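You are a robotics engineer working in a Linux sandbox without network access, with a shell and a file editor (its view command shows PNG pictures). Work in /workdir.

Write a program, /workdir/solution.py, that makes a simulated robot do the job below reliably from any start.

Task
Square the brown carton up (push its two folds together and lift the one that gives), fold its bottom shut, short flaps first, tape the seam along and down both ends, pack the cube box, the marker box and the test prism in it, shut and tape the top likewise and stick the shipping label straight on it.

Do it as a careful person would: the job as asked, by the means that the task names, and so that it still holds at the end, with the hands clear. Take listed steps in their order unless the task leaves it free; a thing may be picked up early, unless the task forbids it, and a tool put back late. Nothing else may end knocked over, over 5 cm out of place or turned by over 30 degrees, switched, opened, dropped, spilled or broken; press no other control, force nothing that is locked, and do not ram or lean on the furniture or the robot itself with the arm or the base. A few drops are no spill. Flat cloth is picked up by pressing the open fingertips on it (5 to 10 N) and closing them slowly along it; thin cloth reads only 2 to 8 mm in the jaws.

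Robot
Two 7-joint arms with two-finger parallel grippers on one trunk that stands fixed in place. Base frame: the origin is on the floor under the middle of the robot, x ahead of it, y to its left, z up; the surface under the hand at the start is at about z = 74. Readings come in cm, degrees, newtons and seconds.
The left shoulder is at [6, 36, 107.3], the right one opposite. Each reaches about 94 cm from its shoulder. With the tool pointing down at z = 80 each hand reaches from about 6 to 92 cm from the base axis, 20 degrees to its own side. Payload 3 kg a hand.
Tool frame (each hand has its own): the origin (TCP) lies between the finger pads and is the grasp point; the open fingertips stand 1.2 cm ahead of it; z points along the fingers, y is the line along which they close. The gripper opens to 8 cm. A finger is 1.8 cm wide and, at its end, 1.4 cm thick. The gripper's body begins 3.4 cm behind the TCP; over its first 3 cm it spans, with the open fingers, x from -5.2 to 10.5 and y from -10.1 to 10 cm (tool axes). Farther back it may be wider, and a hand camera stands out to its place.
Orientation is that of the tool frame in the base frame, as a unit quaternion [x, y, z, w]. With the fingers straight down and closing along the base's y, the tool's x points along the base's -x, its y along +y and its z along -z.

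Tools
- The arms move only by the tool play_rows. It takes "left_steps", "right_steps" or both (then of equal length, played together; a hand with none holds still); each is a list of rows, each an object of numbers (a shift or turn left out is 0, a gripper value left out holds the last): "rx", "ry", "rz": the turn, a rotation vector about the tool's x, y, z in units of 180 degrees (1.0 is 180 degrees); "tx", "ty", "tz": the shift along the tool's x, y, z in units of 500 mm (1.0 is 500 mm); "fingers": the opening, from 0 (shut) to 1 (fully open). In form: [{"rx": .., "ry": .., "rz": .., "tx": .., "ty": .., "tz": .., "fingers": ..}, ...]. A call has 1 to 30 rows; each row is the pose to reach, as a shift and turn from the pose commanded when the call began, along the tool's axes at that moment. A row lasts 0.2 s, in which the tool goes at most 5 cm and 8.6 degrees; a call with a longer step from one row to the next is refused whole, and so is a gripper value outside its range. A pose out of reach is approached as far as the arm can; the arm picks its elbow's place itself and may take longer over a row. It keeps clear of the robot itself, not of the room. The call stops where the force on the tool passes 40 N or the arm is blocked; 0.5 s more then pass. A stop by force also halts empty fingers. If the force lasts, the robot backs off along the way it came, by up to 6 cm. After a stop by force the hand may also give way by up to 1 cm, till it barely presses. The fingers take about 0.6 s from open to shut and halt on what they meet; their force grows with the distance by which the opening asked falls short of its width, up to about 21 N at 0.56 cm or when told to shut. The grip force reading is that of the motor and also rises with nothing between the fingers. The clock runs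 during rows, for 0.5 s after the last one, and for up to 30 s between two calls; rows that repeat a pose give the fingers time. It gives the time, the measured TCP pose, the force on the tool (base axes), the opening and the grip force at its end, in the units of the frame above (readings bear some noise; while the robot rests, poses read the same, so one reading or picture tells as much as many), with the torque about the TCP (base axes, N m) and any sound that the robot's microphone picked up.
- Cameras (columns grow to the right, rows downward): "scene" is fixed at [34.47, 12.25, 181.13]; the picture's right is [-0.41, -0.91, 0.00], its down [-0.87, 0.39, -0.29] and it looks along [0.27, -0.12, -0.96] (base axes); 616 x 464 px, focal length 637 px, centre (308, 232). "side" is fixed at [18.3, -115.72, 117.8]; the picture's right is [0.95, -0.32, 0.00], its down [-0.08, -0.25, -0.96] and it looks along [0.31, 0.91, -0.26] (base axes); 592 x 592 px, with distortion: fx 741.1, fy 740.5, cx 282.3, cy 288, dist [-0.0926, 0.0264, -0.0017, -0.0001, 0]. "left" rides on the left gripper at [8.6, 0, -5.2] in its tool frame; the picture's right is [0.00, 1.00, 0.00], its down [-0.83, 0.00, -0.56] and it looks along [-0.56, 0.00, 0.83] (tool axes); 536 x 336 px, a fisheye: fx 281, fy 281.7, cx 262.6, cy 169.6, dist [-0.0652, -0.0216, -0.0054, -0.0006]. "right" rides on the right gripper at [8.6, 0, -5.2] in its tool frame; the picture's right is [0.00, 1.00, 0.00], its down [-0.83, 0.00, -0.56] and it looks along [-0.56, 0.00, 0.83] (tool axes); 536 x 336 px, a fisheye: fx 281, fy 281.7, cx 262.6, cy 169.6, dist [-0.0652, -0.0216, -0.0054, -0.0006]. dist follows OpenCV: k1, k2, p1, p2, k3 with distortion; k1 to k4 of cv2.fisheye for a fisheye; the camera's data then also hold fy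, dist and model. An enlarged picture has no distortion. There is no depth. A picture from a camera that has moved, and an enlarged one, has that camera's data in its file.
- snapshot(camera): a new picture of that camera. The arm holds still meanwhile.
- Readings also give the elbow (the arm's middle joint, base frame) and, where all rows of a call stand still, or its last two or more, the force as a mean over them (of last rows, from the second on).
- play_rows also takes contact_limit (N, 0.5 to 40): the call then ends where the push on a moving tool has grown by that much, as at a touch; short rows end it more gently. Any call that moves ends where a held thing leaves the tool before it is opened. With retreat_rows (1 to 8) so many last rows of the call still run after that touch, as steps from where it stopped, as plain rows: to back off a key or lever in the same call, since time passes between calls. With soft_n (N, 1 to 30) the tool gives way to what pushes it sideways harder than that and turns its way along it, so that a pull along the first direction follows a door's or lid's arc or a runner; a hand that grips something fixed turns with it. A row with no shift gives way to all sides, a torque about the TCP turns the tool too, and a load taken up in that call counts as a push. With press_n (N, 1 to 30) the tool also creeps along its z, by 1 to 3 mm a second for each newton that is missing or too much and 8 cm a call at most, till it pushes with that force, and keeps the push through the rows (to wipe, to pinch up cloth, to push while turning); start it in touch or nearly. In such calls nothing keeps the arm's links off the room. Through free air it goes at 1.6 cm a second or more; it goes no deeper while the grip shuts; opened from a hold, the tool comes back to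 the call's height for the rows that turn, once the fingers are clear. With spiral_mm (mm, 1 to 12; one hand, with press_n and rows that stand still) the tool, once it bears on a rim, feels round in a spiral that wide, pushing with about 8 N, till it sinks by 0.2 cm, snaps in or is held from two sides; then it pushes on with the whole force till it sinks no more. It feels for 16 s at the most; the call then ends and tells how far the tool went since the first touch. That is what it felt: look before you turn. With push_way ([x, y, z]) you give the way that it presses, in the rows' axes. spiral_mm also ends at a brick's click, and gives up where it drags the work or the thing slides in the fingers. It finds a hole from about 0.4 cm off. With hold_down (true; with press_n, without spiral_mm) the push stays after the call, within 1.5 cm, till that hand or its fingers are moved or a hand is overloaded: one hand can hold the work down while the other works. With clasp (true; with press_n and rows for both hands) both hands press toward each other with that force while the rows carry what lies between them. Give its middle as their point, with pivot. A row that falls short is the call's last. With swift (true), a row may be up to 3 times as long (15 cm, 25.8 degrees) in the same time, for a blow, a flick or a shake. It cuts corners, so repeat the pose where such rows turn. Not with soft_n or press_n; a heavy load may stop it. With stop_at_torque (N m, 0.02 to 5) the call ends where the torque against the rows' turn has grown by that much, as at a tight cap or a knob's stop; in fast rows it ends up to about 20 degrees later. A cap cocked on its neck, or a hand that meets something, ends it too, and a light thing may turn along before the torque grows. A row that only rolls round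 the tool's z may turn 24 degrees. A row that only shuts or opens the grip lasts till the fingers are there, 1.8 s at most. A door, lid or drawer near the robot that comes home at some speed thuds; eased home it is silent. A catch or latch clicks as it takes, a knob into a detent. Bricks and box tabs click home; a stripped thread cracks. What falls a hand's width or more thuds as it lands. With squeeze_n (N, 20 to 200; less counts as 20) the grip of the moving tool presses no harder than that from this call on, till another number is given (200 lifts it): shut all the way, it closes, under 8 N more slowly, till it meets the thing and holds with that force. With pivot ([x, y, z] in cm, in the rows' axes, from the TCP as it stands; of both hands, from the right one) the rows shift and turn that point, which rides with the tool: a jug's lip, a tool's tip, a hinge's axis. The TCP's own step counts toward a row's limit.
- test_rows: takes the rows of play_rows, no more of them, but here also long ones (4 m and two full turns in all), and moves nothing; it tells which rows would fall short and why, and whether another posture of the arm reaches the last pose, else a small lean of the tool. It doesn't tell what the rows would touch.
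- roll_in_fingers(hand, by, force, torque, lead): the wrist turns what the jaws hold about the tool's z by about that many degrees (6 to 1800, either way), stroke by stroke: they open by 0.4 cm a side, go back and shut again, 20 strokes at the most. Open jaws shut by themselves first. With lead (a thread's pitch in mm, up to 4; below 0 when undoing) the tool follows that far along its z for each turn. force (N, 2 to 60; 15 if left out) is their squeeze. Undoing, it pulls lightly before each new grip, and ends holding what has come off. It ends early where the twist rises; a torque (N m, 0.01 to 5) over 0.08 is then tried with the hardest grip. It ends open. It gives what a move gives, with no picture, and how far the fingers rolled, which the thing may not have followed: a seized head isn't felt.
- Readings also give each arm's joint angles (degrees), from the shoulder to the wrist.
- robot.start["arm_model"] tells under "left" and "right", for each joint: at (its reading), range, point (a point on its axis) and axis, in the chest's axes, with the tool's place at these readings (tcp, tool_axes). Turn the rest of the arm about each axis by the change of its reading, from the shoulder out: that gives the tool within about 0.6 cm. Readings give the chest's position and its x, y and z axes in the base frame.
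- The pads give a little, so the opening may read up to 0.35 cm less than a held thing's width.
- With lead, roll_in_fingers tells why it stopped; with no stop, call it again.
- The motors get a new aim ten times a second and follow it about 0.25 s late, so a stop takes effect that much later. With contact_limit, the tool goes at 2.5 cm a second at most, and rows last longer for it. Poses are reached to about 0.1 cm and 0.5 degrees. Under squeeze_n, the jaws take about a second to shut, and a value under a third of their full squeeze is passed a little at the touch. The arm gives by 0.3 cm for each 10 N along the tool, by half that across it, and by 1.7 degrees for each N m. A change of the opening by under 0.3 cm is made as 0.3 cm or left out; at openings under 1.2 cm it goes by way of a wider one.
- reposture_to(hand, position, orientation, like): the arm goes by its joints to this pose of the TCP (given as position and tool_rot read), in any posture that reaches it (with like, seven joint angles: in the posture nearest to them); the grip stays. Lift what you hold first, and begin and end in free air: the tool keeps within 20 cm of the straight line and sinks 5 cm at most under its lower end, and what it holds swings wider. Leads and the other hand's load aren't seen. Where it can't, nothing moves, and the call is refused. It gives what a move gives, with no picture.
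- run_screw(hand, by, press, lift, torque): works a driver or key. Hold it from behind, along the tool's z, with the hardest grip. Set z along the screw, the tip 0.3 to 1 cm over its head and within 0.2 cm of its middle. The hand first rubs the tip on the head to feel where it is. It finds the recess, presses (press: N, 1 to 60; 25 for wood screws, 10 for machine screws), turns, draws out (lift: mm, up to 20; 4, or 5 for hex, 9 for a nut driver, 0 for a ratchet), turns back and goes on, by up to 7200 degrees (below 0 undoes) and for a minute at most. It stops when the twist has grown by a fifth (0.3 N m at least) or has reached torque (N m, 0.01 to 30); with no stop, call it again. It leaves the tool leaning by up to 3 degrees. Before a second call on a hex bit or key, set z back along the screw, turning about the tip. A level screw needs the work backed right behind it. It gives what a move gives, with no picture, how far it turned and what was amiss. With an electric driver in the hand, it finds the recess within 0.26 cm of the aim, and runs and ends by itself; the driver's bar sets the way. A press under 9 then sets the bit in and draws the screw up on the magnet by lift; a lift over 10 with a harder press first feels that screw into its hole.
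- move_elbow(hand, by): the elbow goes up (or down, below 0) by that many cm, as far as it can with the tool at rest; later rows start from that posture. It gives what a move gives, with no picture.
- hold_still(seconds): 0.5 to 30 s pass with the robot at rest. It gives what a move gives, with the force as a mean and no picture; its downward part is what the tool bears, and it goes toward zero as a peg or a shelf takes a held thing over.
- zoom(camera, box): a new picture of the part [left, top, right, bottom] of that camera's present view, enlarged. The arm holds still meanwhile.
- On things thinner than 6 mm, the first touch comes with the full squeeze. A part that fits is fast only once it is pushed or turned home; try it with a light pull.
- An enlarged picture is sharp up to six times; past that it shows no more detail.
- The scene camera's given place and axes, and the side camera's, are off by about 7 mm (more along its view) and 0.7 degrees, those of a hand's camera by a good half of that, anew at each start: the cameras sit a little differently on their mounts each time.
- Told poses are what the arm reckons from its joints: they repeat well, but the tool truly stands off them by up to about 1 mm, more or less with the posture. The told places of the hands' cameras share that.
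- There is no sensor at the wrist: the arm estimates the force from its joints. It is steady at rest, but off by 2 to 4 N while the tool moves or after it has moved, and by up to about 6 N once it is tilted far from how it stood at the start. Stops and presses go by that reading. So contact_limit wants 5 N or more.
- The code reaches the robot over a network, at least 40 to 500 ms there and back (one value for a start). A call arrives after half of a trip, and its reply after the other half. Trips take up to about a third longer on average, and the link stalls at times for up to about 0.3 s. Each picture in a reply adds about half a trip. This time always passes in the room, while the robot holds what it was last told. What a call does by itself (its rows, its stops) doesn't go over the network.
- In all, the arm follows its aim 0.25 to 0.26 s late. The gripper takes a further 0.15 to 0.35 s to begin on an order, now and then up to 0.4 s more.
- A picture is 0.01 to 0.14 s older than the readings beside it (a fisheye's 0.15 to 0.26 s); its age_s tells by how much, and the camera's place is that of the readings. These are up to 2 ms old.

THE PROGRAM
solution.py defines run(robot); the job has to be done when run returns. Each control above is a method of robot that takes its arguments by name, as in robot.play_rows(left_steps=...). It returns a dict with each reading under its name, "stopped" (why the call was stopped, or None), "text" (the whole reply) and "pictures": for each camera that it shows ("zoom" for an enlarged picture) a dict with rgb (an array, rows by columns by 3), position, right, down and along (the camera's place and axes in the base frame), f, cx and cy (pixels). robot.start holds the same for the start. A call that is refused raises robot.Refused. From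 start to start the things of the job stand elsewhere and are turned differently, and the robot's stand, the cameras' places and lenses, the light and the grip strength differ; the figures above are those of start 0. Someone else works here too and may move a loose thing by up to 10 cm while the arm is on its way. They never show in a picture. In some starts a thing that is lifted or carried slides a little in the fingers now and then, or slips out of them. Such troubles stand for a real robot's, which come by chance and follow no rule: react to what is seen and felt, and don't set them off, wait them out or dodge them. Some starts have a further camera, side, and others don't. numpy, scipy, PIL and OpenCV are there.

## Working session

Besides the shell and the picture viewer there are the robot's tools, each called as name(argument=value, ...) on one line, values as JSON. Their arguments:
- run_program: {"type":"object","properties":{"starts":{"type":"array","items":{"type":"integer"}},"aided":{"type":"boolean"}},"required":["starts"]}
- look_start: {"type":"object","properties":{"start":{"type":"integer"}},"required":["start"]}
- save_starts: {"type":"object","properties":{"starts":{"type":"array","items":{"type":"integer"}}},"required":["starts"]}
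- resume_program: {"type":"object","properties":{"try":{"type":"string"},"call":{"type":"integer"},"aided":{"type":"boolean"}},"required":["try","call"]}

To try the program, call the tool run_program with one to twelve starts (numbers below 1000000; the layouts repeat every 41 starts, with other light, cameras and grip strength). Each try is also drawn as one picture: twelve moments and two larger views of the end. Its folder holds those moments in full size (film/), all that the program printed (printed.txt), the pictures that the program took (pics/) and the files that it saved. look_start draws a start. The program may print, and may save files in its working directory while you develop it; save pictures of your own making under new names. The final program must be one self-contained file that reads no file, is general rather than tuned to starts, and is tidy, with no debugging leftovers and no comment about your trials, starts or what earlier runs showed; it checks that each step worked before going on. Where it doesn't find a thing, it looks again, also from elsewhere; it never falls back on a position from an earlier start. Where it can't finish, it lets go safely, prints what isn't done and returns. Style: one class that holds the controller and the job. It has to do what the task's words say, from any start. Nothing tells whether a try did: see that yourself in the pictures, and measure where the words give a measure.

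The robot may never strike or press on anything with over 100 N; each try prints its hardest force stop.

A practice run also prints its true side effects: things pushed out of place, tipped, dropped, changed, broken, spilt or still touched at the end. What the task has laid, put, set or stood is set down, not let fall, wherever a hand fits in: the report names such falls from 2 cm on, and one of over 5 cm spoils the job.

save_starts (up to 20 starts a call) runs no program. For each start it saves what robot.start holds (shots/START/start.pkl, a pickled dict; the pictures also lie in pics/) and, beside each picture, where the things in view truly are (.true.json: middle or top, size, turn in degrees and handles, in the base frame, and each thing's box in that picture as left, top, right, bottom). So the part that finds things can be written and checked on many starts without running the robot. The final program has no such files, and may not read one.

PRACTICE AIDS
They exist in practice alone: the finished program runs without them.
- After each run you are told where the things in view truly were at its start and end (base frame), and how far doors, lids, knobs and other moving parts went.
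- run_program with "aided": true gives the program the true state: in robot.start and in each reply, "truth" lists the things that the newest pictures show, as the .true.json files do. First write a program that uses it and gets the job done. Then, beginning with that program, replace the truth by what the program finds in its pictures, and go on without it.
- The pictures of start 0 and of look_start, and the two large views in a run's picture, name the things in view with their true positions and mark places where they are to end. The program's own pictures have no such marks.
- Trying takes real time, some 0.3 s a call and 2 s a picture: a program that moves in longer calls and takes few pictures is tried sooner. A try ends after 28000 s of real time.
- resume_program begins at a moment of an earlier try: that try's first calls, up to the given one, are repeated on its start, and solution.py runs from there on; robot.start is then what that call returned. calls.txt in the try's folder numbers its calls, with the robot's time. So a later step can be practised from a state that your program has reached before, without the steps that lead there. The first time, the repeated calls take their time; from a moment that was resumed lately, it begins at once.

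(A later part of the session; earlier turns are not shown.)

```bash
cd /workdir; cat src/d_look.py
```

```text
    # ------------------------------------------------------------ seeing

    @staticmethod
    def view_of(picture):
        dist = vec(*picture["dist"]) if picture.get("model") == "fisheye" else None
        return SimpleNamespace(position=vec(*picture["position"]), rgb=np.ascontiguousarray(picture["rgb"]), dist=dist,
                               axes=np.column_stack([unit(picture[key]) for key in ("right", "down", "along")]),
                               focal=vec(picture["f"], picture.get("fy", picture["f"])),
                               centre=vec(picture["cx"], picture["cy"]))

    def camera_of(self, hand, picture):
        """A hand's camera in its tool frame, with the table's colour and the error of its mount, both still unknown."""
        view, (position, axes) = self.view_of(picture), self.pose(hand)
        view.position, view.axes = axes.T @ (view.position - position), axes.T @ view.axes
        view.table, view.error = None, np.zeros(6)
        return view

    @staticmethod
    def corrected(view, error):
        """The view of a camera that sits off its told place by a shift (cm) and a turn (degrees) in the tool frame."""
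        twist = Rotation.from_rotvec(np.radians(view.tool @ error[3:])).as_matrix()
        return SimpleNamespace(**{**vars(view), "position": view.position + view.tool @ error[:3], "axes": twist @ view.axes})

    def picture(self, hand, point=None, radius=None):
        """A view from a hand's camera: all of it, or the ball of that radius round the point, enlarged."""
        camera, (position, axes) = self.camera[hand], self.pose(hand)
        box = None
        if point is not None:
            local = axes.T @ (point - position)
            size = vec(*camera.rgb.shape[1::-1])
            half = size / size[1] * camera.focal[0] * np.arctan(radius / np.linalg.norm(local - camera.position))
            middle = np.clip(project(camera, local), half, size - half)
            box = [int(v) for v in (*(middle - half), *(middle + half))] if half[1] < 0.35 * size[1] else None
        if box:
            picture = self.call("zoom", camera=hand, box=box)["pictures"]["zoom"]
        else:
            picture = self.call("snapshot", camera=hand)["pictures"][hand]
        return self.develop(hand, picture)

    def develop(self, hand, picture):
        """Add the tones to a picture, and the part of it that the robot hides."""
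        camera, view = self.camera[hand], self.view_of(picture)
        position, view.tool = self.pose(hand)
        view.hand = hand
        view = self.corrected(view, camera.error)
        hidden = np.zeros(view.rgb.shape[:2], np.uint8)
        if view.dist is not None:
            hidden[:] = 1
            cv2.circle(hidden, np.int32(view.centre).tolist(), int(0.9 * view.focal[0]), 0, -1)
        inner = self.opening(hand) / 2 - 0.2
        for side in (1, -1):
            for low, high in (((-1.2, inner, -1.5), (1.2, inner + 2.2, 1.5)), ((-1.6, inner + 0.6, -3.6), (1.6, inner + 3.6, -0.5)),
                              ((-3, 0, -6), (3, 10.3, -3.2))):
                pixels = project(view, position + cuboid(low, high) * (1, side, 1) @ view.tool.T)
                cv2.fillConvexPoly(hidden, cv2.convexHull(np.int32(np.clip(pixels, -5000, 5000))), 1)
        second = self.arm[other(hand)]
        for ball, radius in zip(arm_balls(second, self.joints(other(hand))), second.radius):
            if unit(ball - view.position) @ view.axes[:, 2] > 0.3:
                rim = disc(0, 0, radius + 1, 0) @ frame(ball - view.position, x=view.axes[:, 0]).T + ball
                cv2.fillConvexPoly(hidden, np.int32(np.clip(project(view, rim), -5000, 5000)), 1)
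        view.hidden = hidden.astype(np.float32)
        if camera.table is None:
            camera.table = self.table_colour(view)
        view.tones = tones(view.rgb, camera.table)
        return view

    @staticmethod
    def table_colour(view):
        """The commonest bright colour on the middle of the table."""
        spots = np.array([[(x, y, TABLE) for x in np.arange(55, 72, 0.5)] for y in np.arange(-60, 42, 0.5)])
        pixels = project(view, spots)
        colours = sample(cv2.blur(view.rgb, (3, 3)), pixels)[sample(view.hidden, pixels, 1.0) < 0.5].astype(float) + 1
        colours = colours[colours[:, 1] > np.median(colours[:, 1])]
        warmth = np.log(colours[:, 0] / colours[:, 2])
        counts, edges = np.histogram(warmth, np.arange(-0.5, 1, 0.02))
        return np.median(colours[np.abs(warmth - edges[counts.argmax()] - 0.01) < 0.04], axis=0)

    @staticmethod
    def filled_mask(view, *colours):
        """A colour mask with print and other holes filled."""
        mask = cv2.morphologyEx(colour_mask(view, *colours), cv2.MORPH_OPEN, np.ones((3, 3), np.uint8))
        contours = cv2.findContours(mask, cv2.RETR_EXTERNAL, cv2.CHAIN_APPROX_SIMPLE)[0]
        return cv2.drawContours(mask, contours, -1, 1, -1)

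    def search(self, views, name, shape, colours, area, yaws, near=None):
        """Find a rigid thing on the table by its colours; gives its place, or None."""
        points = np.vstack(shape)
        middle = (points.min(0) + points.max(0)) / 2
        radius = np.linalg.norm(points - middle, axis=1).max()
        seeds = []
        for view in views:
            top = self.without_others(overhead(view), name)
            mask = self.filled_mask(top, *colours) * (top.hidden < 0.5)
            for blob in blobs(cv2.morphologyEx(mask, cv2.MORPH_CLOSE, np.ones((7, 7), np.uint8)), 9 * area * 0.35)[:6]:
                spot = on_level(top, blob.mean(0), TABLE + middle[2])
                if len(blob) < 9 * area * 5 and self.on_table(spot) and (near is None or np.linalg.norm((spot - near)[:2]) < 20):
                    seeds += [spot] * all(np.linalg.norm(spot - seed) > 0.4 * radius for seed in seeds)
        best, best_score = None, 0.0
        for seed in seeds:
            parts = [self.without_others(close_up(view, seed, radius * 1.3 + 3, 150), name) for view in views]
            parts = sorted(parts, key=lambda part: part.hidden.mean() + np.linalg.norm(part.position - seed) / 100)[:3]
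            masks = [self.filled_mask(part, *colours) for part in parts]

            def model(values, _=None):
                return standing_at(shape, *values)

            def score(values):
                drawn = [outline(part, model(values))[0] * (1 - part.hidden) for part in parts]
                return sum((d * mask).sum() for d, mask in zip(drawn, masks)) / (sum(d.sum() for d in drawn) + 50)

            starts = sorted(([*(seed - turn(Z, yaw) @ middle)[:2], yaw] for yaw in yaws), key=score)
            for start in starts[-2:]:
                values, agree = fit(parts, masks, model, start, (10, 10, 40), np.minimum(radius / 3, (6, 6, 3, 3, 2, 1.2, 0.7, 0.7)))
                if agree * score(values) > best_score and self.on_table(values):
                    best, best_score = values, agree * score(values)
        return place(*best, score=best_score) if best_score > 0.25 else None

    def on_table(self, spots):
        x, y = spots[..., 0], spots[..., 1]
        return (x > self.near_edge) & (x < self.near_edge + 66) & (y > self.right_end + 1) & (y < self.left_end - 1)

    def without_others(self, view, name):
        """The view with the fixtures hidden that could be taken for the named thing."""
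        alike = {"cube box": ("leaflet", "feeder"), "label": ("leaflet",), "carton": ("tape gun", "label"),
                 "test prism": ("tape gun",)}
        hulls = [cv2.convexHull(np.float32(project(view, corners(box))))[:, 0]
                 for thing in alike.get(name, ()) for box in self.things.get(thing, ())]
        return SimpleNamespace(**{**vars(view), "hidden": np.maximum(view.hidden, draw(view, hulls))})

    def find_table(self, views):
        """The table's near edge and its two ends: the lines beyond which little has the table's colour."""
        tops = [overhead(view) for view in views]
        seen = sum(1 - top.hidden for top in tops)
        off = sum((cv2.blur(top.tones[1] - top.tones[0], (3, 3)) > 0.028) * (1 - top.hidden) for top in tops)
        xs = on_level(tops[0], [(0, row) for row in range(len(seen))], TABLE)[:, 0]
        ys = on_level(tops[0], [(column, 0) for column in range(seen.shape[1])], TABLE)[:, 1]

        def first_off(part, axis, candidates, values):
            share = ((off * part).sum(axis) + 1) / ((seen * part).sum(axis) + 1)
            return values[candidates & (share > 0.6)]

        self.near_edge = first_off(np.abs(ys + 10) < 50, 1, xs < 60, xs).max(initial=18)
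        strip = (np.abs(xs - self.near_edge - 24) < 22)[:, None]
        self.right_end = first_off(strip, 0, ys < -60, ys).max(initial=-78)
        self.left_end = max(first_off(strip, 0, ys > 40, ys).min(initial=58), self.right_end + TABLE_LENGTH - 2)

    def find_leaflet(self, views):
        """The leaflet, by its lower part, which stands out against the table."""
        tops = [overhead(view) for view in views]
        masks, feet = [], []
        for top in tops:
            spots = on_level(top, np.stack(np.meshgrid(*map(np.arange, top.hidden.shape[::-1])), -1), TABLE)
            pale = colour_mask(top, "pale") * self.on_table(spots) * (top.hidden < 0.5)
            masks.append(cv2.morphologyEx(pale, cv2.MORPH_OPEN, np.ones((3, 3), np.uint8)))
            feet += [spots[blob[:, 1], blob[:, 0]] for blob in blobs(masks[-1], 2500)[:1]]
            covered = cv2.dilate(colour_mask(top, "brown", "dark", "red"), np.ones((5, 5), np.uint8))
            top.hidden = np.maximum(top.hidden, np.float32(covered | ~self.on_table(spots)))
        if not feet:
            return None
        feet = np.vstack(feet)
        front = np.percentile(feet[:, 0], 2)
        start = (front, np.median(feet[feet[:, 0] < front + 8, 1]), 0)
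        values, _ = fit(tops, masks, lambda values, _: standing_at([corners(LEAFLET)], *values), start, (10, 10, 20),
                        (8, 8, 5, 5, 3, 3, 1.5, 1.5, 0.9, 0.9))
        return place(*values)

    def find_label(self, views):
        """The label on its feeder; its x points to the free end."""
        feeder = self.search(views, "label", [cuboid((-6, -5.9, 0), (6, 5.9, FEEDER_HEIGHT))], ("dark", "white"), 150,
                             range(0, 90, 15))
        label = feeder and self.search(views, "label", LABEL_SHAPE, ("white",), 90, range(0, 180, 15), feeder.at)
        if label and (label.at - feeder.at) @ label.u < 0:
            label = place(*label.at[:2], label.yaw + 180)
        return label

    def find_item(self, views, name):
        length, width, _, colours, shape = ITEMS[name]
        return self.search(views, name, shape, colours, length * width, range(0, 180, 15))

    def find_gun(self, views):
        near = None
        for view in views:
            top = overhead(view)
            red = cv2.morphologyEx(colour_mask(top, "red") * (top.hidden < 0.5), cv2.MORPH_CLOSE, np.ones((3, 3), np.uint8))
            parts = blobs(red, 120)[:2]
            if len(parts) == 2:
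                handle, hub = sorted(parts, key=lambda part: np.divide(*np.linalg.eigvalsh(np.cov(part.T))))
                handle, hub = on_level(top, handle.mean(0), TABLE + GUN_LEVEL), on_level(top, hub.mean(0), TABLE + 2 * GUN_LEVEL)
                parts = [close_up(each, (handle + hub) / 2, 16) for each in views]
                values, agree = fit(parts, [colour_mask(part, "red") for part in parts],
                                    lambda values, _: standing_at(GUN_RED, *values),
                                    (*handle[:2], heading(hub - handle) - 12), (5, 5, 20), (2, 2, 1.2, 1.2, 0.7, 0.7, 0.5))
                if agree > (near.score if near else 0.4):
                    near = place(*values, score=agree)
        return near

    def find_handle(self, views):
        """The middle of the gun's handle and the way from it to the nose, however the gun has fallen; or None."""
        def axes_of(values):
            return turn(Z, values[3]) @ turn(Y, values[4])

        def model(values, _=None):
            return [cuboid((-6.3, -1.2, -1.2), (6.3, 1.2, 1.2)) @ axes_of(values).T + values[:3]]

        def red_round(point):
            return sum(colour_mask(close_up(view, point, 5, 30), "red").sum() for view in views)

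        best, best_score = None, 0.4
        for top in map(overhead, views):
            for blob in blobs(colour_mask(top, "red") * (top.hidden < 0.5), 100)[:2]:
                column, row = np.linalg.eigh(np.cov(blob.T))[1][:, 1]
                for level in (2.5, 7, 13, 21):
                    seed = on_level(top, blob.mean(0), TABLE + level)
                    parts = [close_up(view, seed, 13, 130) for view in views]
                    masks = [colour_mask(part, "red") for part in parts]
                    values, agree = fit(parts, masks, model, (*seed, heading((row, column)), 0), (5, 5, 3, 20, 20),
                                        (1.3,) * 6 + (0.9, 0.9, 0.7, 0.7))
                    drawn = [outline(part, model(values))[0] * (1 - part.hidden) for part in parts]
                    score = agree * sum((d * mask).sum() / (d.sum() + 100) for d, mask in zip(drawn, masks))
                    if score > best_score and values[2] > TABLE:
                        best, best_score = values, score
        if best is None:
            return None
        along = axes_of(best)[:, 0]
        return best[:3], max((along, -along), key=lambda way: red_round(best[:3] + 13 * way))

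    def find_flat_carton(self, views):
        """The flat carton, about the middle of its lower long wall; its x points to the fold that lifts."""
        flat = self.search(views, "carton", lying_shape(2), ("brown",), 1000, range(-180, 0, 10))
        if flat is None:
            return None
        dark = []
        for along in (5, 11):
            slit = flat.at + Z + np.array([[flat.u * (along + d) + flat.v * v for d in np.linspace(-1, 1, 11)]
                                           for v in (-11, -9, -7, 7, 9, 11)])
            dark.append(sum(np.ptp(sample(view.tones[2], project(view, slit)), axis=1).sum()
                            * (sample(view.hidden, project(view, slit), 1.0).max() < 0.5) for view in views))
        return flat if dark[0] > dark[1] else place(*(flat.at + 16 * flat.u)[:2], flat.yaw + 180)

    def note_leaflet(self, leaflet):
        self.leaflet = leaflet
        self.things["leaflet"] = [block(leaflet.at + leaflet.axes @ (LEAFLET[0] + 3 * LEAFLET[1][:, 0]), leaflet.axes @ LEAFLET[1],
                                        (6, 42, 30.6))]

    def note_label(self, label):
        self.label = label
        self.things["feeder"] = [block(label.at - 2.6 * label.u + 3.75 * Z, label.axes, (12.4, 12.4, 7.5)),
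                                 block(label.at + FEEDER_HEIGHT * Z, label.axes, (LABEL_LENGTH + 1, LABEL_WIDTH + 1, 0.6))]

    def note_item(self, name, item):
        self.items[name] = item
        self.things[name] = [block(item.at + Z * ITEMS[name][2] / 2, item.axes, ITEMS[name][:3])]

    def note_gun(self, gun):
        self.gun = gun
        self.things["tape gun"] = gun_boxes(gun)

    def note_carton(self, carton, solids):
        self.carton = carton = SimpleNamespace(**{**vars(self.carton or carton), **vars(carton), "shape": solids})
        points = np.vstack(solids)
        low, high = points.min(0), points.max(0)
        self.things["carton"] = [block(carton.at + carton.axes @ (low + high) / 2, carton.axes, high - low)]

    def lookout_views(self, target, radius=None, hands=HANDS):
        self.travel(**{hand: self.lookout_posture(hand, self.station.at) for hand in hands})
        self.wait(0.5)
        return [self.picture(hand, *((target, radius) if radius else ())) for hand in hands]

    def views_from_above(self, hand, positions):
        """Pictures taken looking down and ahead, from those of the positions that the arm can reach."""
        views = []
        for position in positions:
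            poses = [{hand: [(position, frame(leaning(X, lean), x=-X))]} for lean in (5, -15)]
            if min(self.plan(**pose)[0] for pose in poses) < 30:
                self.prepare(*poses)
                self.grip(**{hand: 8})
                views.append(self.picture(hand))
        return views

    def calibrate(self, views, flat):
        """Find how each camera sits off its told place, from views of the flat carton at several turns of the hand."""
        parts = [self.without_others(close_up(view, flat.at + 8 * flat.u, 28, 360), "carton") for view in views]

        def model(values, view):
            true = self.corrected(view, values[4:10] if view.hand == "left" else values[10:])
            return [(solid - true.position) @ true.axes @ view.axes.T + view.position
                    for solid in standing_at(lying_shape(values[3]), *values[:3])]

        spread = [3, 3, 5, 1] + [0.5, 0.5, 0.5, 0.5, 0.5, 0.5] * 2
        values, agree = fit(parts, [colour_mask(part, "brown") for part in parts], model,
                            [*flat.at[:2], flat.yaw, 2] + [0] * 12, spread, (1.5, 1.5, 0.9, 0.9, 0.6, 0.6, 0.5))
        if agree < 0.7:
            return False
        self.camera["left"].error, self.camera["right"].error = values[4:10], values[10:]
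        return True

    def fit_carton(self, views, shape, extras, spread, wide):
        """Fit a shape with further values, from each of these first guesses at them; near its last place, or anywhere."""
        guess, middle = self.carton, np.vstack(shape(extras[0])).mean(0)
        seeds = [(*guess.at[:2], guess.yaw)]
        for view in views if wide else ():
            top = self.without_others(overhead(view), "carton")
            for blob in blobs(colour_mask(top, "brown") * (top.hidden < 0.5), 2500)[:1]:
                spot = on_level(top, blob.mean(0), TABLE + middle[2])
                seeds += [(*(spot - turn(Z, guess.yaw + by) @ middle)[:2], guess.yaw + by) for by in (-40, -20, 0, 20, 40)]

        def fitted(start, size):
            centre = vec(*start[:2], TABLE) + turn(Z, start[2]) @ middle
            parts = [self.without_others(close_up(view, centre, 27, size), "carton") for view in views]
            return fit(parts, [colour_mask(part, "brown") for part in parts],
                       lambda values, _: standing_at(shape(values[3:]), *values[:3]), start, [8, 8, 25, *spread])

        start = [*seeds[0], *extras[0]]
        if wide:
            start = max((fitted([*seed, *extra], 150) for seed in seeds for extra in extras), key=lambda found: found[1])[0]
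        values, agree = fitted(start, 400)
        return place(*values[:3], opening=values[3], flaps=values[4:], score=agree) if agree > 0.75 else None

    def look_at_carton(self, shape, extras, spread):
        """Find the carton from both lookouts and note it."""
        middle = self.carton.at + self.carton.axes @ np.vstack(shape(extras[0])).mean(0)
        for radius in (21, None):
            carton = self.fit_carton(self.lookout_views(middle, radius), shape, extras, spread, wide=radius is None)
            if carton:
                self.note_carton(carton, shape([carton.opening, *carton.flaps]))
                return carton
        raise Unseen("the carton is not as it should be")

    def look_at_lying(self, *openings, far=OPEN):
        return self.look_at_carton(lambda values: lying_shape(values[0], far), [[angle] for angle in openings], [30])

    def look_at_upright(self, lower, *uppers):
        return self.look_at_carton(lambda values: upright_shape(values[0], lower, values[1:]),
                                   [[90, *upper] for upper in uppers], [8] + [10] * 4)

    @staticmethod
    def seen(look, *arguments, **named):
        try:
            return look(*arguments, **named)
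        except Unseen:
            return None

    def survey(self):
        """Find the table and all that lies on it."""
        def views_from(x, left_y, right_y, lean):
            axes = frame(leaning(X, lean), x=-X)
            self.move(rest=4, left=[(vec(x, left_y, 116), axes)], right=[(vec(x, right_y, 116), axes)])
            return [self.picture(hand) for hand in HANDS]

        views = views_from(39, 20, -30, 10) + views_from(53, 26, -20, 0)
        self.find_table(views)
        self.station = place(max(55, self.near_edge + 15), -10, STATION_YAW)
        leaflet = self.find_leaflet(views)
        if leaflet:
            self.note_leaflet(leaflet)
        views += self.lookout_views(self.station.at)
        gun = self.find_gun(views)
        if gun:
            self.note_gun(gun)
        flat = self.find_flat_carton(views)
        if flat and self.calibrate(views, flat):
            views = [self.corrected(view, self.camera[view.hand].error) for view in views]
        gun, flat, label = self.find_gun(views), self.find_flat_carton(views), self.find_label(views)
        for spot in ((46, 8, -45, 10), (62, 22, -35, 5)):
            if not (gun and flat and label):
                views = views_from(*spot)
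                gun, flat = gun or self.find_gun(views), flat or self.find_flat_carton(views)
                label = label or self.find_label(views)
        if not (gun and flat and label):
            raise RuntimeError("the carton, the tape gun or the label is not to be seen")
        self.note_gun(gun)
        self.note_carton(flat, lying_shape(2))
        self.note_label(label)
        for name in ITEMS:
            item = self.find_item(views, name)
            if item:
                self.note_item(name, item)
```

```bash
cd /workdir; cat src/e_square.py
```

```text
    # ------------------------------------------------------------ making room

    def footprint_gap(self, spot, low, high, boxes):
        """Least gap between a rectangle about a place on the table and the boxes."""
        grid = np.stack(np.meshgrid(np.linspace(low[0], high[0], 14), np.linspace(low[1], high[1], 10), [1.0]), -1)
        points = spot.at + grid.reshape(-1, 3) @ spot.axes.T
        return min(distance_to(points, box).min() for box in boxes)

    def choose_stations(self):
        """Where the carton is folded, taped and packed, and where it lies to be stood up: in easy reach, clear of all else."""
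        boxes = self.boxes("carton")

        def working_cost(spot):
            x, y, _ = spot.at
            crowd = 16.5 - min(distance_to(spot.at + Z, box) for box in boxes)
            home = 16 - min(distance_to(spot.at + Z, box) for box in gun_boxes(self.gun_home))
            behind = 23 - (self.leaflet.at - spot.at) @ self.leaflet.u if self.leaflet else 0
            return (max(crowd, 0) ** 2 + max(home, 0) ** 2 + max(behind, 0) ** 2 / 4 + max(self.near_edge + 14 - x, 0) ** 2 / 4
                    + (x - 54) ** 2 / 60 + ((x - 54) / 7) ** 4 + (y + 13 - 0.75 * max(x - 54, 0)) ** 2 / 30)

        def lying_cost(spot):
            crowd = 19.5 - min(distance_to(spot + Z, box) for box in boxes)
            return max(crowd, 0) ** 2 + (spot[0] - 56) ** 2 / 40 + (spot[1] + 15) ** 2 / 60

        rows = self.near_edge + np.arange(12.5, 34, 1.5)
        self.station = min((place(x, y, STATION_YAW) for x in rows - 2 for y in range(-19, -4, 2)), key=working_cost)
        x, y, _ = min((vec(x, y, TABLE) for x in rows for y in range(-28, -9, 2)), key=lying_cost)
        self.lying_place = place(x, y, np.interp(x, (48, 66), (-5, -30)))

    def squaring_cost(self, flat, boxes):
        """How much the things about it are in the way of squaring the carton up at that place."""
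        hands = [self.backstop(flat, 3), shifted(self.backstop(flat, 25), -1.5 * flat.u),
                 shifted(self.cradle(flat, 2), 2.7 * flat.u), self.cradle(flat, 25)]
        wall = flat.at + np.array([(-11.5 - h, v, h) for h in (3, 7.5) for v in np.linspace(-13, 13, 9)]) @ flat.axes.T
        gaps = (hand_gap(hands, boxes) - 1.2, self.footprint_gap(flat, (-11, -13.2), (27, 13.2), boxes) - 0.5,
                min(distance_to(wall, box).min() for box in boxes) - 1)
        overhang = self.near_edge - 3 - min((flat.at + flat.axes @ (u, -13, 0))[0] for u in (-11, 27))
        return sum(min(gap, 0) ** 2 for gap in gaps) + max(overhang, 0) ** 2 / 10 + max(abs(flat.yaw + 82) - 24, 0) / 5

    def best_flat_place(self, boxes):
        """The place for the flat carton that costs least, with the way to it, and that cost."""
        now = self.carton
        middle = now.at + 8 * now.u

        def between(goal, share):
            yaw = now.yaw + (goal.yaw - now.yaw) * share
            return place(*(middle + (goal.at + 8 * goal.u - middle) * share - 8 * turn(Z, yaw)[:, 0])[:2], yaw)

        def cost(goal):
            return (self.squaring_cost(goal, boxes) + 0.15 + np.linalg.norm(goal.at + 8 * goal.u - middle) / 60
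                    + abs(goal.yaw - now.yaw) / 200)

        goals = [place(x, y, yaw) for x in self.near_edge + np.arange(12, 32, 3) for y in range(-22, 1, 3) for yaw in range(-100, -55, 10)]
        ranked = sorted(((cost(goal), i) for i, goal in enumerate(goals)))[:25]
        options = [(self.squaring_cost(now, boxes), [])]
        for value, i in ranked:
            way = [between(goals[i], share) for share in np.linspace(0, 1, 7)[1:]]
            swept = min(self.footprint_gap(spot, (-11, -13.2), (27, 13.2), boxes) for spot in way)
            options.append((value + max(-swept, 0) ** 2, way))
        return min(options, key=lambda option: option[0])

    def make_room(self):
        """Slide the tape gun aside, and the flat carton to a free place if the work needs that."""
        self.gun_home = self.gun
        self.bring_gun_to(self.gun_place())
        self.choose_stations()
        self.look_at_lying(2)
        for _ in range(3):
            way = self.best_flat_place(self.boxes("carton"))[1]
            if not way:
                return
            self.attempt(self.drag_flat, way)
            self.look_at_lying(2)
            if self.squaring_cost(self.carton, self.boxes("carton")) < 0.8:
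                return

    def drag_flat(self, way):
        """Press both hands on the flat carton and take it along the way."""
        def path(along, across, camera):
            steps = [(self.carton, 12), (self.carton, 2), *((flat, 0.3) for flat in [self.carton, *way])]
            return [(flat.at + flat.axes @ (along, across, height + TIP), frame(-Z, x=flat.axes @ camera), 4) for flat, height in steps]

        choices = [{"left": path(along, across, left), "right": path(21, across, right)}
                   for along, across in ((-5, 0), (-5, -9), (-5, 9)) for left, right in ((-Y, -Y), (-X, -Y), (-Y, X), (-X, X))]
        choices.sort(key=lambda paths: -min(1.0, hand_gap(sum(paths.values(), []), self.boxes("carton"))))
        paths = self.first_in_reach(choices)
        self.prepare(paths)
        self.move(**stretch(paths, 1, 2))
        self.move(step=0.5, **stretch(paths, 2, 3))
        self.move(step=1.2, swing=4, **stretch(paths, 3, None))
        self.withdraw(left=10 * Z, right=10 * Z)
        self.note_carton(way[-1], lying_shape(2))

    # ------------------------------------------------------------ squaring up

    @staticmethod
    def backstop(flat, lean):
        """The left fingertips on the table against the fold that stays down."""
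        axes = frame(leaning(-flat.u, lean), x=-flat.u)
        return flat.at - flat.u * LENGTH / 2 + Z * (0.25 + 1.8 * sin(lean)) + axes @ (0.9, 0, -TIP), axes, 5

    @staticmethod
    def cradle(flat, opening):
        """The outer right finger at the fold that lifts; from half way up, the inner one bears on the top wall."""
        axes = frame(leaning(flat.u, np.interp(opening, (45, 75), (22, 6.2))), y=-flat.u)
        push = np.interp(opening, (14, 45, 80, 95), (1.5, 0.15, 0.15, 0))
        press = np.interp(opening, (62, 78, 86, 105), (0, 0.6, 0.6, 0.15))
        tip = flat.at + flat.u * (LENGTH / 2 + WIDTH * cos(opening) - push) + Z * (0.1 + WIDTH * sin(opening) - press)
        return tip + axes @ (0, 2, -TIP), axes, 4

    def square_up(self):
        """Open the carton, and take it past square for long enough that it stays square."""
        for _ in range(5):
            if self.carton.opening > 84:
                return
            self.attempt(self.open_walls)
            self.note_carton(self.carton, lying_shape(90) + lying_shape(60))
            self.look_at_lying(88, 55, 20)
        if self.carton.opening < 78:
            raise RuntimeError("the carton does not stay square")

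    def open_walls(self):
        flat = self.carton
        start = 2 if flat.opening < 5 else flat.opening
        first = np.linspace(start, 88, 28)
        beside = shifted(self.cradle(flat, start), flat.u * np.interp(start, (14, 45), (2.7, 1.4)) + Z * 0.6 * (start > 62))
        right = [shifted(beside, 12 * Z), shifted(beside, 2 * Z), beside] + [self.cradle(flat, a) for a in (start, *first)]
        past = [self.cradle(flat, a) for a in np.linspace(88, 133, 16)]
        stop = [shifted(self.backstop(flat, np.interp(a, (14, 50), (3, 25))), -flat.u * np.interp(a, (78, 88), (0, 0.5)))
                for a in (start, *first)]
        outside = shifted(stop[0], -0.6 * flat.u)
        left = [shifted(outside, 12 * Z - 3 * flat.u), shifted(outside, 2 * Z - 0.5 * flat.u), outside] + stop
        away = [shifted(stop[-1], Z - flat.u), shifted(stop[-1], 5 * Z - 3 * flat.u),
                (stop[-1][0] + 22 * Z - 13 * flat.u, self.backstop(flat, 10)[1])]
        self.prepare({"left": left + away, "right": right + right[-1:] * 3 + past})
        self.move(left=left[:2], right=right[:2])
        self.move(step=0.6, left=left[2:3], right=right[2:3])
        self.move(step=0.4, left=left[3:4], right=right[3:4])
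        self.move(step=1, left=left[4:], right=right[4:])
        self.move(step=2, left=away)
        self.move(step=1, right=past)
        self.wait(30)
        self.move(step=1, right=[shifted(self.cradle(flat, a), Z * np.interp(a, (92, 110), (0.55, 0))) for a in np.linspace(133, 88, 14)])
        self.withdraw(right=7 * Z + flat.u)

    # ------------------------------------------------------------ moving the carton between both hands

    @staticmethod
    def clasp_paths(start, goal, roll, tilts):
        """Both hands' poses to take the carton to the goal between the pads of their outer fingers.

        They press the end walls under the upper edge; to roll the carton toward its y, at the corner toward its -y.
        """
        middle = np.vstack(start.shape[::3]).mean(0)
        hull = np.vstack(start.shape) - middle
        top = np.vstack(start.shape[::3])[:, 2].max() - middle[2]
        lean, spot = (24, vec(0, 1.4 - WIDTH / 2, top - 1.5)) if roll else (17, vec(0, 0, top - 1.6))
        paths = {}
        for hand, out, tilt, camera in zip(HANDS, (-X, X), tilts, (1, -1)):
            tool = turn(X, tilt) @ frame(leaning(out, lean), x=camera * Y)
            pad = tool @ (0, 4 * np.sign(tool[:, 1] @ out), TIP)

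            def pose(share, lift, off):
                axes = turn(Z, start.yaw + wrap(goal.yaw - start.yaw) * share) @ turn(X, -roll * share)
                at = (start.at + start.axes @ middle) * (1 - share) ** 2 + goal.at * share * (2 - share)
                at[2] = TABLE - (hull @ axes.T)[:, 2].min() + lift
                return at + axes @ (spot + out * (LENGTH / 2 + CARD + off) - pad), axes @ tool, 8

            paths[hand] = [shifted(pose(0, 0, 2), 7 * Z), pose(0, 0, 1.5), pose(0, 0, 0.7), pose(0, 0, -SQUEEZE), pose(0, 1, -SQUEEZE),
                           *(pose(share, 1, -SQUEEZE) for share in np.linspace(0, 1, 13)[1:]),
                           pose(1, 0, -SQUEEZE), pose(1, 0, 1.2), shifted(pose(1, 0, 2), 7 * Z)]
        return paths

    def clasp(self, goals, shape_then, roll, tilts):
        """Take the carton to whichever of the goals suits the arms best."""
        start = self.carton
        choices = [(goal, self.clasp_paths(start, goal, roll, pair)) for goal in goals for pair in tilts]
        goal, paths = choices[self.prepare(*(paths for _, paths in choices))]
        self.move(step=2, **stretch(paths, 0, 3))
        before = self.force("left") - self.force("right")
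        self.move(step=0.3, rest=3, **stretch(paths, 3, 4))
        if (self.force("left") - self.force("right") - before) @ start.u > -6:
            raise Stopped("the hands did not meet the carton")
        self.move(step=1.2, swing=4, **stretch(paths, 4, -3))
        self.move(step=0.3, **stretch(paths, -3, -2))
        self.move(step=0.6, rest=0, **stretch(paths, -2, -1))
        self.note_carton(place(*goal.at[:2], goal.yaw), shape_then)
        self.move(step=2.5, rest=0, **stretch(paths, -1, None))

    def standing_paths(self, far):
        """Ways for a hand that pinches the upper flap at the end toward -y to stand the carton on its other end."""
        lying, goal, half = self.carton, self.station, WIDTH / 2 + CARD
        middle = lying.at + Z * half + lying.u * WIDTH / 2 * cos(lying.opening)
        pinch = vec(WIDTH / 2 * cos(lying.opening), -11.3, half - CARD / 2)
        hull = cuboid((-11.4, -WALL / 2 - FLAP, -half), (11.4, hinge_height(far) - WALL / 2, half))

        def path(dip, camera):
            def pose(share, lift):
                axes = turn(Z, lying.yaw + wrap(goal.yaw - lying.yaw) * share ** 2) @ turn(X, -90 * min(1, share * 1.2))
                at = middle + (goal.at - middle) * share ** 2
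                at[2] = TABLE - (hull @ axes.T)[:, 2].min() + lift
                return at + axes @ pinch, axes @ turn(X, -dip * max(0, 1 - share * 3)) @ frame(Y, x=camera)

            grasp = pose(0, 0)
            before = shifted(grasp, -5 * grasp[1][:, 2])
            return [shifted(before, 4 * Z), before, grasp,
                    *(pose(share, 1.5 * min(1, share * 4)) for share in np.linspace(0, 1, 13)[1:]), pose(1, 0)]

        return [{"right": path(dip, camera)} for dip in (10, 22) for camera in (-X, X)]

    def pinch_and_stand(self, far):
        choices = self.standing_paths(far)
        poses = choices[self.prepare(*choices)]["right"]
        self.move(step=2, right=[(*pose, 4.5) for pose in poses[:3]])
        self.grip(right=0)
        if self.opening("right") > 0.05:
            self.move(step=1.5, swing=4, right=poses[3:-1])
            self.move(step=0.4, right=poses[-1:])
            self.note_carton(self.station, upright_shape(90, far, OPEN))
        self.grip(right=3)
        self.withdraw(right=-7 * self.aim["right"][1][:, 2])

    def stand_up(self, far):
        """Stand the lying carton at the station, on its end toward +y, whose flaps are as given."""
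        for _ in range(5):
            if min(self.plan(**paths)[0] for paths in self.standing_paths(far)) > 6.5 and abs(self.carton.yaw - self.lying_place.yaw) > 8:
                self.attempt(self.clasp, [self.lying_place], self.carton.shape, 0, ((0, 0), (0, 25), (-20, 25)))
            else:
                self.attempt(self.pinch_and_stand, far)
                if self.seen(self.look_at_upright, far, OPEN):
                    self.lower = far
                    return
            self.look_at_lying(90, far=far)
        raise RuntimeError("the carton could not be stood up")

    def turn_over(self):
        """Lay the carton on its side, taped end away from the right hand, and stand it on that end."""
        for _ in range(3):
            x, y, _ = self.station.at
            goals = [place(min(x, max(58, self.near_edge + 13)), min(y, -14), yaw) for yaw in (-35, -50, -68)]
            self.attempt(self.clasp, goals, lying_shape(90, SHUT), 90, ((25, 78),))
            if self.seen(self.look_at_lying, 90, far=SHUT):
                return self.stand_up(SHUT)
            self.look_at_upright(OPEN, SHUT)
        raise RuntimeError("the carton could not be turned over")
```

```bash
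cd /workdir; cat src/h_pack.py src/i_label.py
```

```text
    # ------------------------------------------------------------ packing

    @staticmethod
    def at_item(name, item, end):
        """The tool's pose when it holds the item, with the camera raised over that end (1 or -1) of it."""
        return item.at + Z * PACKING[name].grip, frame(leaning(-end * item.u, PACKING_LEAN), x=end * item.u)

    def ways_to_take(self, name, item, margin):
        """The left hand's ways down to the item that are in reach, and leave that much room for the hand and the lifted item."""
        length, width, boxes = *ITEMS[name][:2], self.boxes(name)
        rim = [(x, y * side, z) for x, y in ((-length / 2, width / 2), (length / 2, width / 2), (-1, width / 2 + 2.5), (1, width / 2 + 2.5))
               for side in (-1, 1) for z in (1.5, FEEDER_HEIGHT)]
        if min(distance_to(item.at + rim @ item.axes.T, box).min() for box in boxes) < margin - 0.3:
            return []
        grasps = [self.at_item(name, item, end) for end in (1, -1)]
        ways = [{"left": [shifted(grasp, 13 * Z), grasp]} for grasp in grasps if hand_gap([grasp], boxes) > margin]
        return [way for way in ways if self.plan(**way)[0] < 25]

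    def way_to_free_place(self, name):
        """The shortest clear way over the table to a place where the item can be taken, or None."""
        item, half, boxes = self.items[name], vec(*ITEMS[name][:2]) / 2, self.boxes(name)
        room = min(self.footprint_gap(item, -half, half, boxes), 0.5) - 0.1
        shoulder = self.arm["left"].point[1]
        reach = max(np.linalg.norm(item.at - shoulder), 82)
        moves = [(far, by) for far in (3, 5, 7, 10, 14) for by in (0, 30, -30, 60, -60, 90, -90)]
        for far, by in sorted(moves, key=lambda move: move[0] + abs(move[1]) / 7):
            for shift in disc(0, 0, far, 0)[::2]:
                way = [place(*(item.at + share * shift)[:2], item.yaw + share * by) for share in np.linspace(0, 1, 6)]
                if (self.on_table(way[-1].at - 4 * X + 3 * Y) and np.linalg.norm(way[-1].at - shoulder) < reach
                        and self.ways_to_take(name, way[-1], 1.2)
                        and min(self.footprint_gap(spot, -half, half, boxes) for spot in way) > room):
                    return way
        return None

    def drag_item(self, name, way):
        """Press both fingertips on the item and slide it along the way."""
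        length, width, height = ITEMS[name][:3]

        def path(yaw):
            opening = np.interp(abs(sin(yaw)), (0.5, 1), (0, length - 4))
            steps = [(way[0], -4, 8), (way[0], 0, 1), *((spot, 0, -0.35) for spot in way), (way[-1], 0, 1), (way[-1], -4, 8)]
            return [(spot.at + (back, 0, height + TIP + up), frame(-Z, x=turn(Z, yaw) @ spot.u), opening) for spot, back, up in steps]

        paths = [path(yaw) for yaw in (90, -90, 0, 180, 30, -30, 150, -150)]
        paths.sort(key=lambda path: -min(hand_gap(path, self.boxes(name)), 0.2))
        poses = self.first_in_reach([{"left": path} for path in paths])["left"]
        self.prepare({"left": poses})
        self.move(step=2, left=poses[:2])
        self.move(step=0.3, left=poses[2:3])
        self.move(step=0.6, swing=5, left=poses[3:-1])
        self.note_item(name, way[-1])
        self.move(step=2, left=[(*poses[-1][:2], 8)])

    def in_carton(self, along, height, roll=0.0):
        """The tool's pose in the carton: the camera over the near long wall, the wrist clear of the short flap.

        A roll swings the fingers toward the near end.
        """
        carton = self.carton
        away = turn(Z, -12) @ carton.v
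        return (carton.at + carton.u * along - 0.7 * carton.v + Z * height,
                turn(away, roll) @ frame(leaning(away, PACKING_LEAN), x=-away))

    def look_for_item(self, name):
        """Search the left part of the table from several places."""
        for x, y in ((0, 14), (0, 30), (16, 22), (0, -5)):
            axes = frame(leaning(X, 15), x=-X)
            self.prepare({"left": [(vec(max(self.near_edge + 14, 50) + x, y, TABLE + 34), axes)]})
            self.wait(0.5)
            item = self.find_item([self.picture("left")], name)
            if item:
                return self.note_item(name, item)
        raise Unseen(f"the {name} is not to be seen")

    def hover_over_item(self, name):
        """Bring the left hand over the item, as it lies now; gives the pose that takes it."""
        for margin in (0.3, 0.3, 0.3, 0.3, 0, -1, -2, -3):
            if name not in self.items:
                self.look_for_item(name)
            before = self.items[name]
            ways = self.ways_to_take(name, before, margin)
            self.prepare(*(ways or ({"left": [shifted(self.at_item(name, before, end), 13 * Z)]} for end in (1, -1))))
            self.wait(0.5)
            item = self.find_item([self.picture("left")], name)
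            if item is None:
                del self.items[name]
                continue
            self.note_item(name, item)
            if np.linalg.norm(item.at - before.at) < 1 and abs(wrap(item.yaw - before.yaw, 180)) < 10:
                if ways:
                    return self.at_item(name, item, np.sign(item.u @ self.aim["left"][1][:, 0]))
                way = self.way_to_free_place(name)
                if way:
                    self.drag_item(name, way)
        raise Stopped(f"the {name} does not lie still")

    def take_item(self, name):
        length, width = ITEMS[name][:2]
        grasp = self.hover_over_item(name)
        self.move(step=2.5, left=[(*shifted(grasp, 5 * Z), min(width + 3, 8))])
        self.move(step=0.5, options={"contact_limit": 10}, left=[grasp])
        self.grip(left=0)
        if not -0.8 < self.opening("left") - width < 0.4:
            self.grip(left=8)
            raise Stopped(f"the {name} is not in the hand")
        along = grasp[1].T @ self.items.pop(name).u
        self.carry("left", name, [(along * length * share, 3) for share in (-0.3, 0, 0.3)])
        self.withdraw(left=14 * Z)

    def stow_item(self, name):
        """Set the held item down in the carton; one that goes to the end is then pushed on, to make room for the fingers."""
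        spot, carton = PACKING[name], self.carton
        height = spot.floor + spot.grip * cos(spot.roll) + ITEMS[name][1] / 2 * sin(spot.roll) + 0.2
        path = [self.in_carton(0, 26), self.in_carton(0, 14), self.in_carton(0, height + 3),
                self.in_carton(spot.along, height + 1.5, spot.roll), self.in_carton(spot.along, height, spot.roll)]
        push = [self.in_carton(0, 6.5), self.in_carton(1.7, 6, -13), self.in_carton(1.7, 3.5, -13), self.in_carton(0.4, 3.4)]
        self.things["carton"] = [slab(solid) for solid in standing_at(carton.shape[::3] + carton.shape[2::3], *carton.at[:2], carton.yaw)]
        self.prepare({"left": path + push * (spot.roll > 0)})
        self.move(step=0.5, swing=3, options={"contact_limit": 15}, left=path[1:-1])
        self.try_move(step=0.3, options={"contact_limit": 8}, left=path[-1:])
        self.carry("left")
        self.grip(left=ITEMS[name][1] + 0.9)
        self.move(step=1, swing=4, left=path[:1:-1])
        if spot.roll:
            self.move(step=1, swing=4, left=[(*pose, 0) for pose in push[:2]])
            self.try_move(step=0.4, options={"contact_limit": 8}, left=push[2:3])
            self.move(step=0.4, swing=2, left=[(*push[3], 2)] + [(*push[3], opening) for opening in range(3, 9)])
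            self.grip(left=6)
        self.move(step=2, left=path[1::-1])

    def lies_in_carton(self, name):
        """Look down into the carton for the item's colour."""
        carton = self.carton
        self.prepare({"left": [(carton.at - 2 * carton.v + 33 * Z, frame(leaning(carton.v, 25), x=-carton.v))]})
        self.grip(left=8)
        view = self.picture("left")
        floor = np.stack(np.meshgrid(np.arange(-10, 10, 0.5), np.arange(-7, 7, 0.5), [4]), -1)[:, :, 0]
        return sample(colour_mask(view, *ITEMS[name][3]), project(view, carton.at + floor @ carton.axes.T)).sum() / 4 > 8

    def pack_item(self, name):
        for _ in range(5):
            if self.held["left"] or self.attempt(self.take_item, name):
                self.attempt(self.stow_item, name)
                self.look_at_upright(self.lower, self.carton.flaps)
                if not self.held["left"] and self.lies_in_carton(name):
                    return
        raise RuntimeError(f"the {name} could not be packed")

    def pack(self):
        self.spread_long_flaps()
        for name in PACKING:
            self.pack_item(name)

    # ------------------------------------------------------------ the label

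    @staticmethod
    def label_poses(label, level, camera, points):
        """The tool's poses at the free end of a label that lies, or is to lie, at that place and level.

        Each point gives how far in from that end and how high the lower pad's edge is, the fingers' dip and their opening.
        """
        end, poses = label.at + level * Z + label.u * LABEL_LENGTH / 2, []
        for inward, up, dip, opening in points:
            along, across = -label.u * cos(dip) - Z * sin(dip), Z * cos(dip) - label.u * sin(dip)
            position = end - label.u * inward + Z * up - TIP * along + across * opening / 2
            poses.append((position, frame(along, x=camera * label.v), opening))
        return poses

    def label_place(self):
        """Where the leaflet shows the label: on one long flap, in line with the seam."""
        return place(*(self.carton.at + 4.1 * self.carton.v)[:2], self.carton.yaw + 180)

    def peeling(self, camera, far=False):
        """The way to pinch the label and peel it back; for a label at the end of the arm's reach, more upward than back."""
        off = ((4.5, 5.6, 45, 0), (5, 8.5, 42, 0), (1, 17, 45, 0)) if far else ((5, 5.6, 55, 0), (7, 9, 60, 0), (7, 20, 60, 0))
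        return self.label_poses(self.label, FEEDER_HEIGHT, camera, (
            (-4, 6, 35, 3.5), (-1.5, -1.5, 35, 3.5), (1.6, -1.5, 35, 3.5), (1.6, -0.8, 35, 3.5),
            *((1.9, 1.1, 35, opening) for opening in (3.5, 2.6, 1.7, 0)),
            (3, 2.8, 45, 0), *off))

    def laying(self, camera):
        return self.label_poses(self.label_place(), LID, camera, (
            (4.9, 13, 45, 0), (4.9, 8.2, 45, 0), (4.9, 7.4, 45, 0), (3.7, 5.6, 45, 0), (2.9, 4, 47, 0), (2.1, 1.5, 50, 0),
            (2.1, 1.5, 50, 2), (-1.5, 1.7, 55, 2), (-4, 4, 60, 2), (-12, 14, 70, 2)))

    def look_at_feeder(self):
        """The label on its feeder, seen from close by or else from the lookouts; None if it isn't there."""
        label = self.label
        self.prepare(self.first_in_reach([{"left": [(label.at + off * label.u + 26 * Z, frame(leaning(label.u, lean), x=label.u))]}
                                          for off, lean in ((10, 5), (15, 15), (21, 25))]))
        self.grip(left=8)
        return self.find_label([self.picture("left")]) or self.find_label(self.lookout_views(label.at))

    def take_label(self):
        """Pinch the label's free end and peel it off the feeder."""
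        label = self.look_at_feeder()
        if label is None:
            raise RuntimeError("the label is not on its feeder")
        self.note_label(label)
        self.label_side, far = min(((side, far) for side in (1, -1) for far in (False, True)), key=lambda style:
                                   self.plan(left=self.peeling(*style))[0] + self.plan(left=self.laying(style[0]))[0] + 10 * style[1])
        path = self.peeling(self.label_side, far)
        self.prepare({"left": path})
        self.move(step=1.5, left=path[:2])
        self.move(step=0.4, left=path[2:8])
        self.grip(left=0)
        self.carry("left", "label", [((x, 0, z), 2.4) for x in (-2, 2) for z in (1.5, 5.5, 9)])
        self.move(step=0.6, swing=3, left=path[8:-1])
        self.move(step=2, left=path[-1:])

    def dab(self, along, height, opening, lean=0.0):
        """The right fingertips over the label's place, that far from its middle toward its free end."""
        label = self.label_place()
        axes = frame(leaning(-label.u, lean), x=-label.u)
        return label.at + label.u * along + Z * (LID + height) - axes @ (0.9 * (lean > 0), 0, TIP), axes, opening

    def stick_label(self):
        """Roll the label down from its far end, and hold it there while the fingers let go."""
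        left = self.laying(self.label_side)
        hold = [self.dab(along, height, 2.5, 22) for along, height in ((-17, 10), (-3.8, 1.5), (-3.8, -0.5), (-3.8, 3))]
        self.prepare(joined({"left": left[:6]}, {"right": hold[:3]}, {"left": left[6:]}))
        self.move(step=1.5, left=left[1:2])
        self.move(step=0.4, left=left[2:6])
        self.move(step=1.5, right=hold[1:2])
        self.move(step=0.4, right=hold[2:3])
        self.carry("left")
        self.move(step=0.3, left=left[6:8])
        self.move(step=1.5, left=left[8:])
        self.move(step=1.5, right=hold[3:])

    def press_label(self):
        """Press the label on all over; by dabs, as a stroke would drag the carton."""
        path = [self.dab(along, height, opening) for opening in (0.6, 4.2) for along in np.linspace(-4.7, 4.7, 6)
                for height in (1, -0.5, -0.5, -0.5, 1)]
        path = [shifted(path[0], 3 * Z), *path, shifted(path[-1], 10 * Z)]
        self.prepare({"right": path})
        self.move(step=0.8, right=path)

    def label_skew(self):
        """By how much the label on the carton is turned from the seam."""
        goal = self.label_place()
        self.things["label"] = [block(goal.at + LID * Z, goal.axes, (LABEL_LENGTH + 2, LABEL_WIDTH + 2, 0.2))]
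        self.look_at_upright(SHUT, SHUT)
        goal, shape = self.label_place(), [LABEL_SHAPE[0] + (LID - FEEDER_HEIGHT) * Z]
        views = [close_up(view, goal.at + LID * Z, 11) for view in self.lookout_views(goal.at + LID * Z, 12)]
        values, agree = fit(views, [self.filled_mask(view, "white") for view in views],
                            lambda values, _: standing_at(shape, *values), (*goal.at[:2], goal.yaw), (5, 5, 20))
        if agree < 0.5:
            raise Unseen("the label is not to be seen on the carton")
        return wrap(values[2] - goal.yaw)

    def put_label_on(self):
        for _ in range(3):
            if (self.held["left"] or self.attempt(self.take_label)) and self.attempt(self.stick_label):
                break
        self.attempt(self.press_label)
        skew = self.label_skew()
        if abs(skew) > 6:
            raise RuntimeError(f"the label is askew by {abs(skew):.0f} degrees")
```

```bash
cd /workdir; grep -n "REFUSED" runs/071_start2/log.txt | cut -c1-330 | head -8; grep -c REFUSED runs/*/log.txt | grep -v ":0" | tail -20; grep -h REFUSED runs/06*/log.txt runs/071*/log.txt | sed 's/\[[^]]*\]//' | cut -c1-160 | sort | uniq -c | sort -rn | head
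```

```text
17:## REFUSED reposture_to right [  43.  -55.  -93.  162.  -92.   34. -155.]: it found no way there; nothing moved
20:## REFUSED reposture_to right [  43.  -55.  -93.  162.  -92.   34. -155.]: it found no way there; nothing moved
23:## REFUSED reposture_to right [  43.  -55.  -93.  162.  -92.   34. -155.]: it found no way there; nothing moved
26:## REFUSED reposture_to right [  43.  -55.  -93.  162.  -92.   34. -155.]: it found no way there; nothing moved
29:## REFUSED reposture_to right [  43.  -55.  -93.  162.  -92.   34. -155.]: it found no way there; nothing moved
30:## REFUSED reposture_to right [  43.  -55.  -93.  162.  -92.   34. -155.]: it found no way there; nothing moved
33:## REFUSED reposture_to right [  43.  -55.  -93.  162.  -92.   34. -155.]: it found no way there; nothing moved
36:## REFUSED reposture_to right [  43.  -55.  -93.  162.  -92.   34. -155.]: it found no way there; nothing moved
runs/051_start0/log.txt:20
runs/063_start0/log.txt:1
runs/064_start0/log.txt:2
runs/066_start2/log.txt:2
runs/066_start4/log.txt:3
runs/071_start2/log.txt:20
     25 ## REFUSED reposture_to right : it found no way there; nothing moved
      3 ## REFUSED reposture_to left : it found no way there; nothing moved
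```

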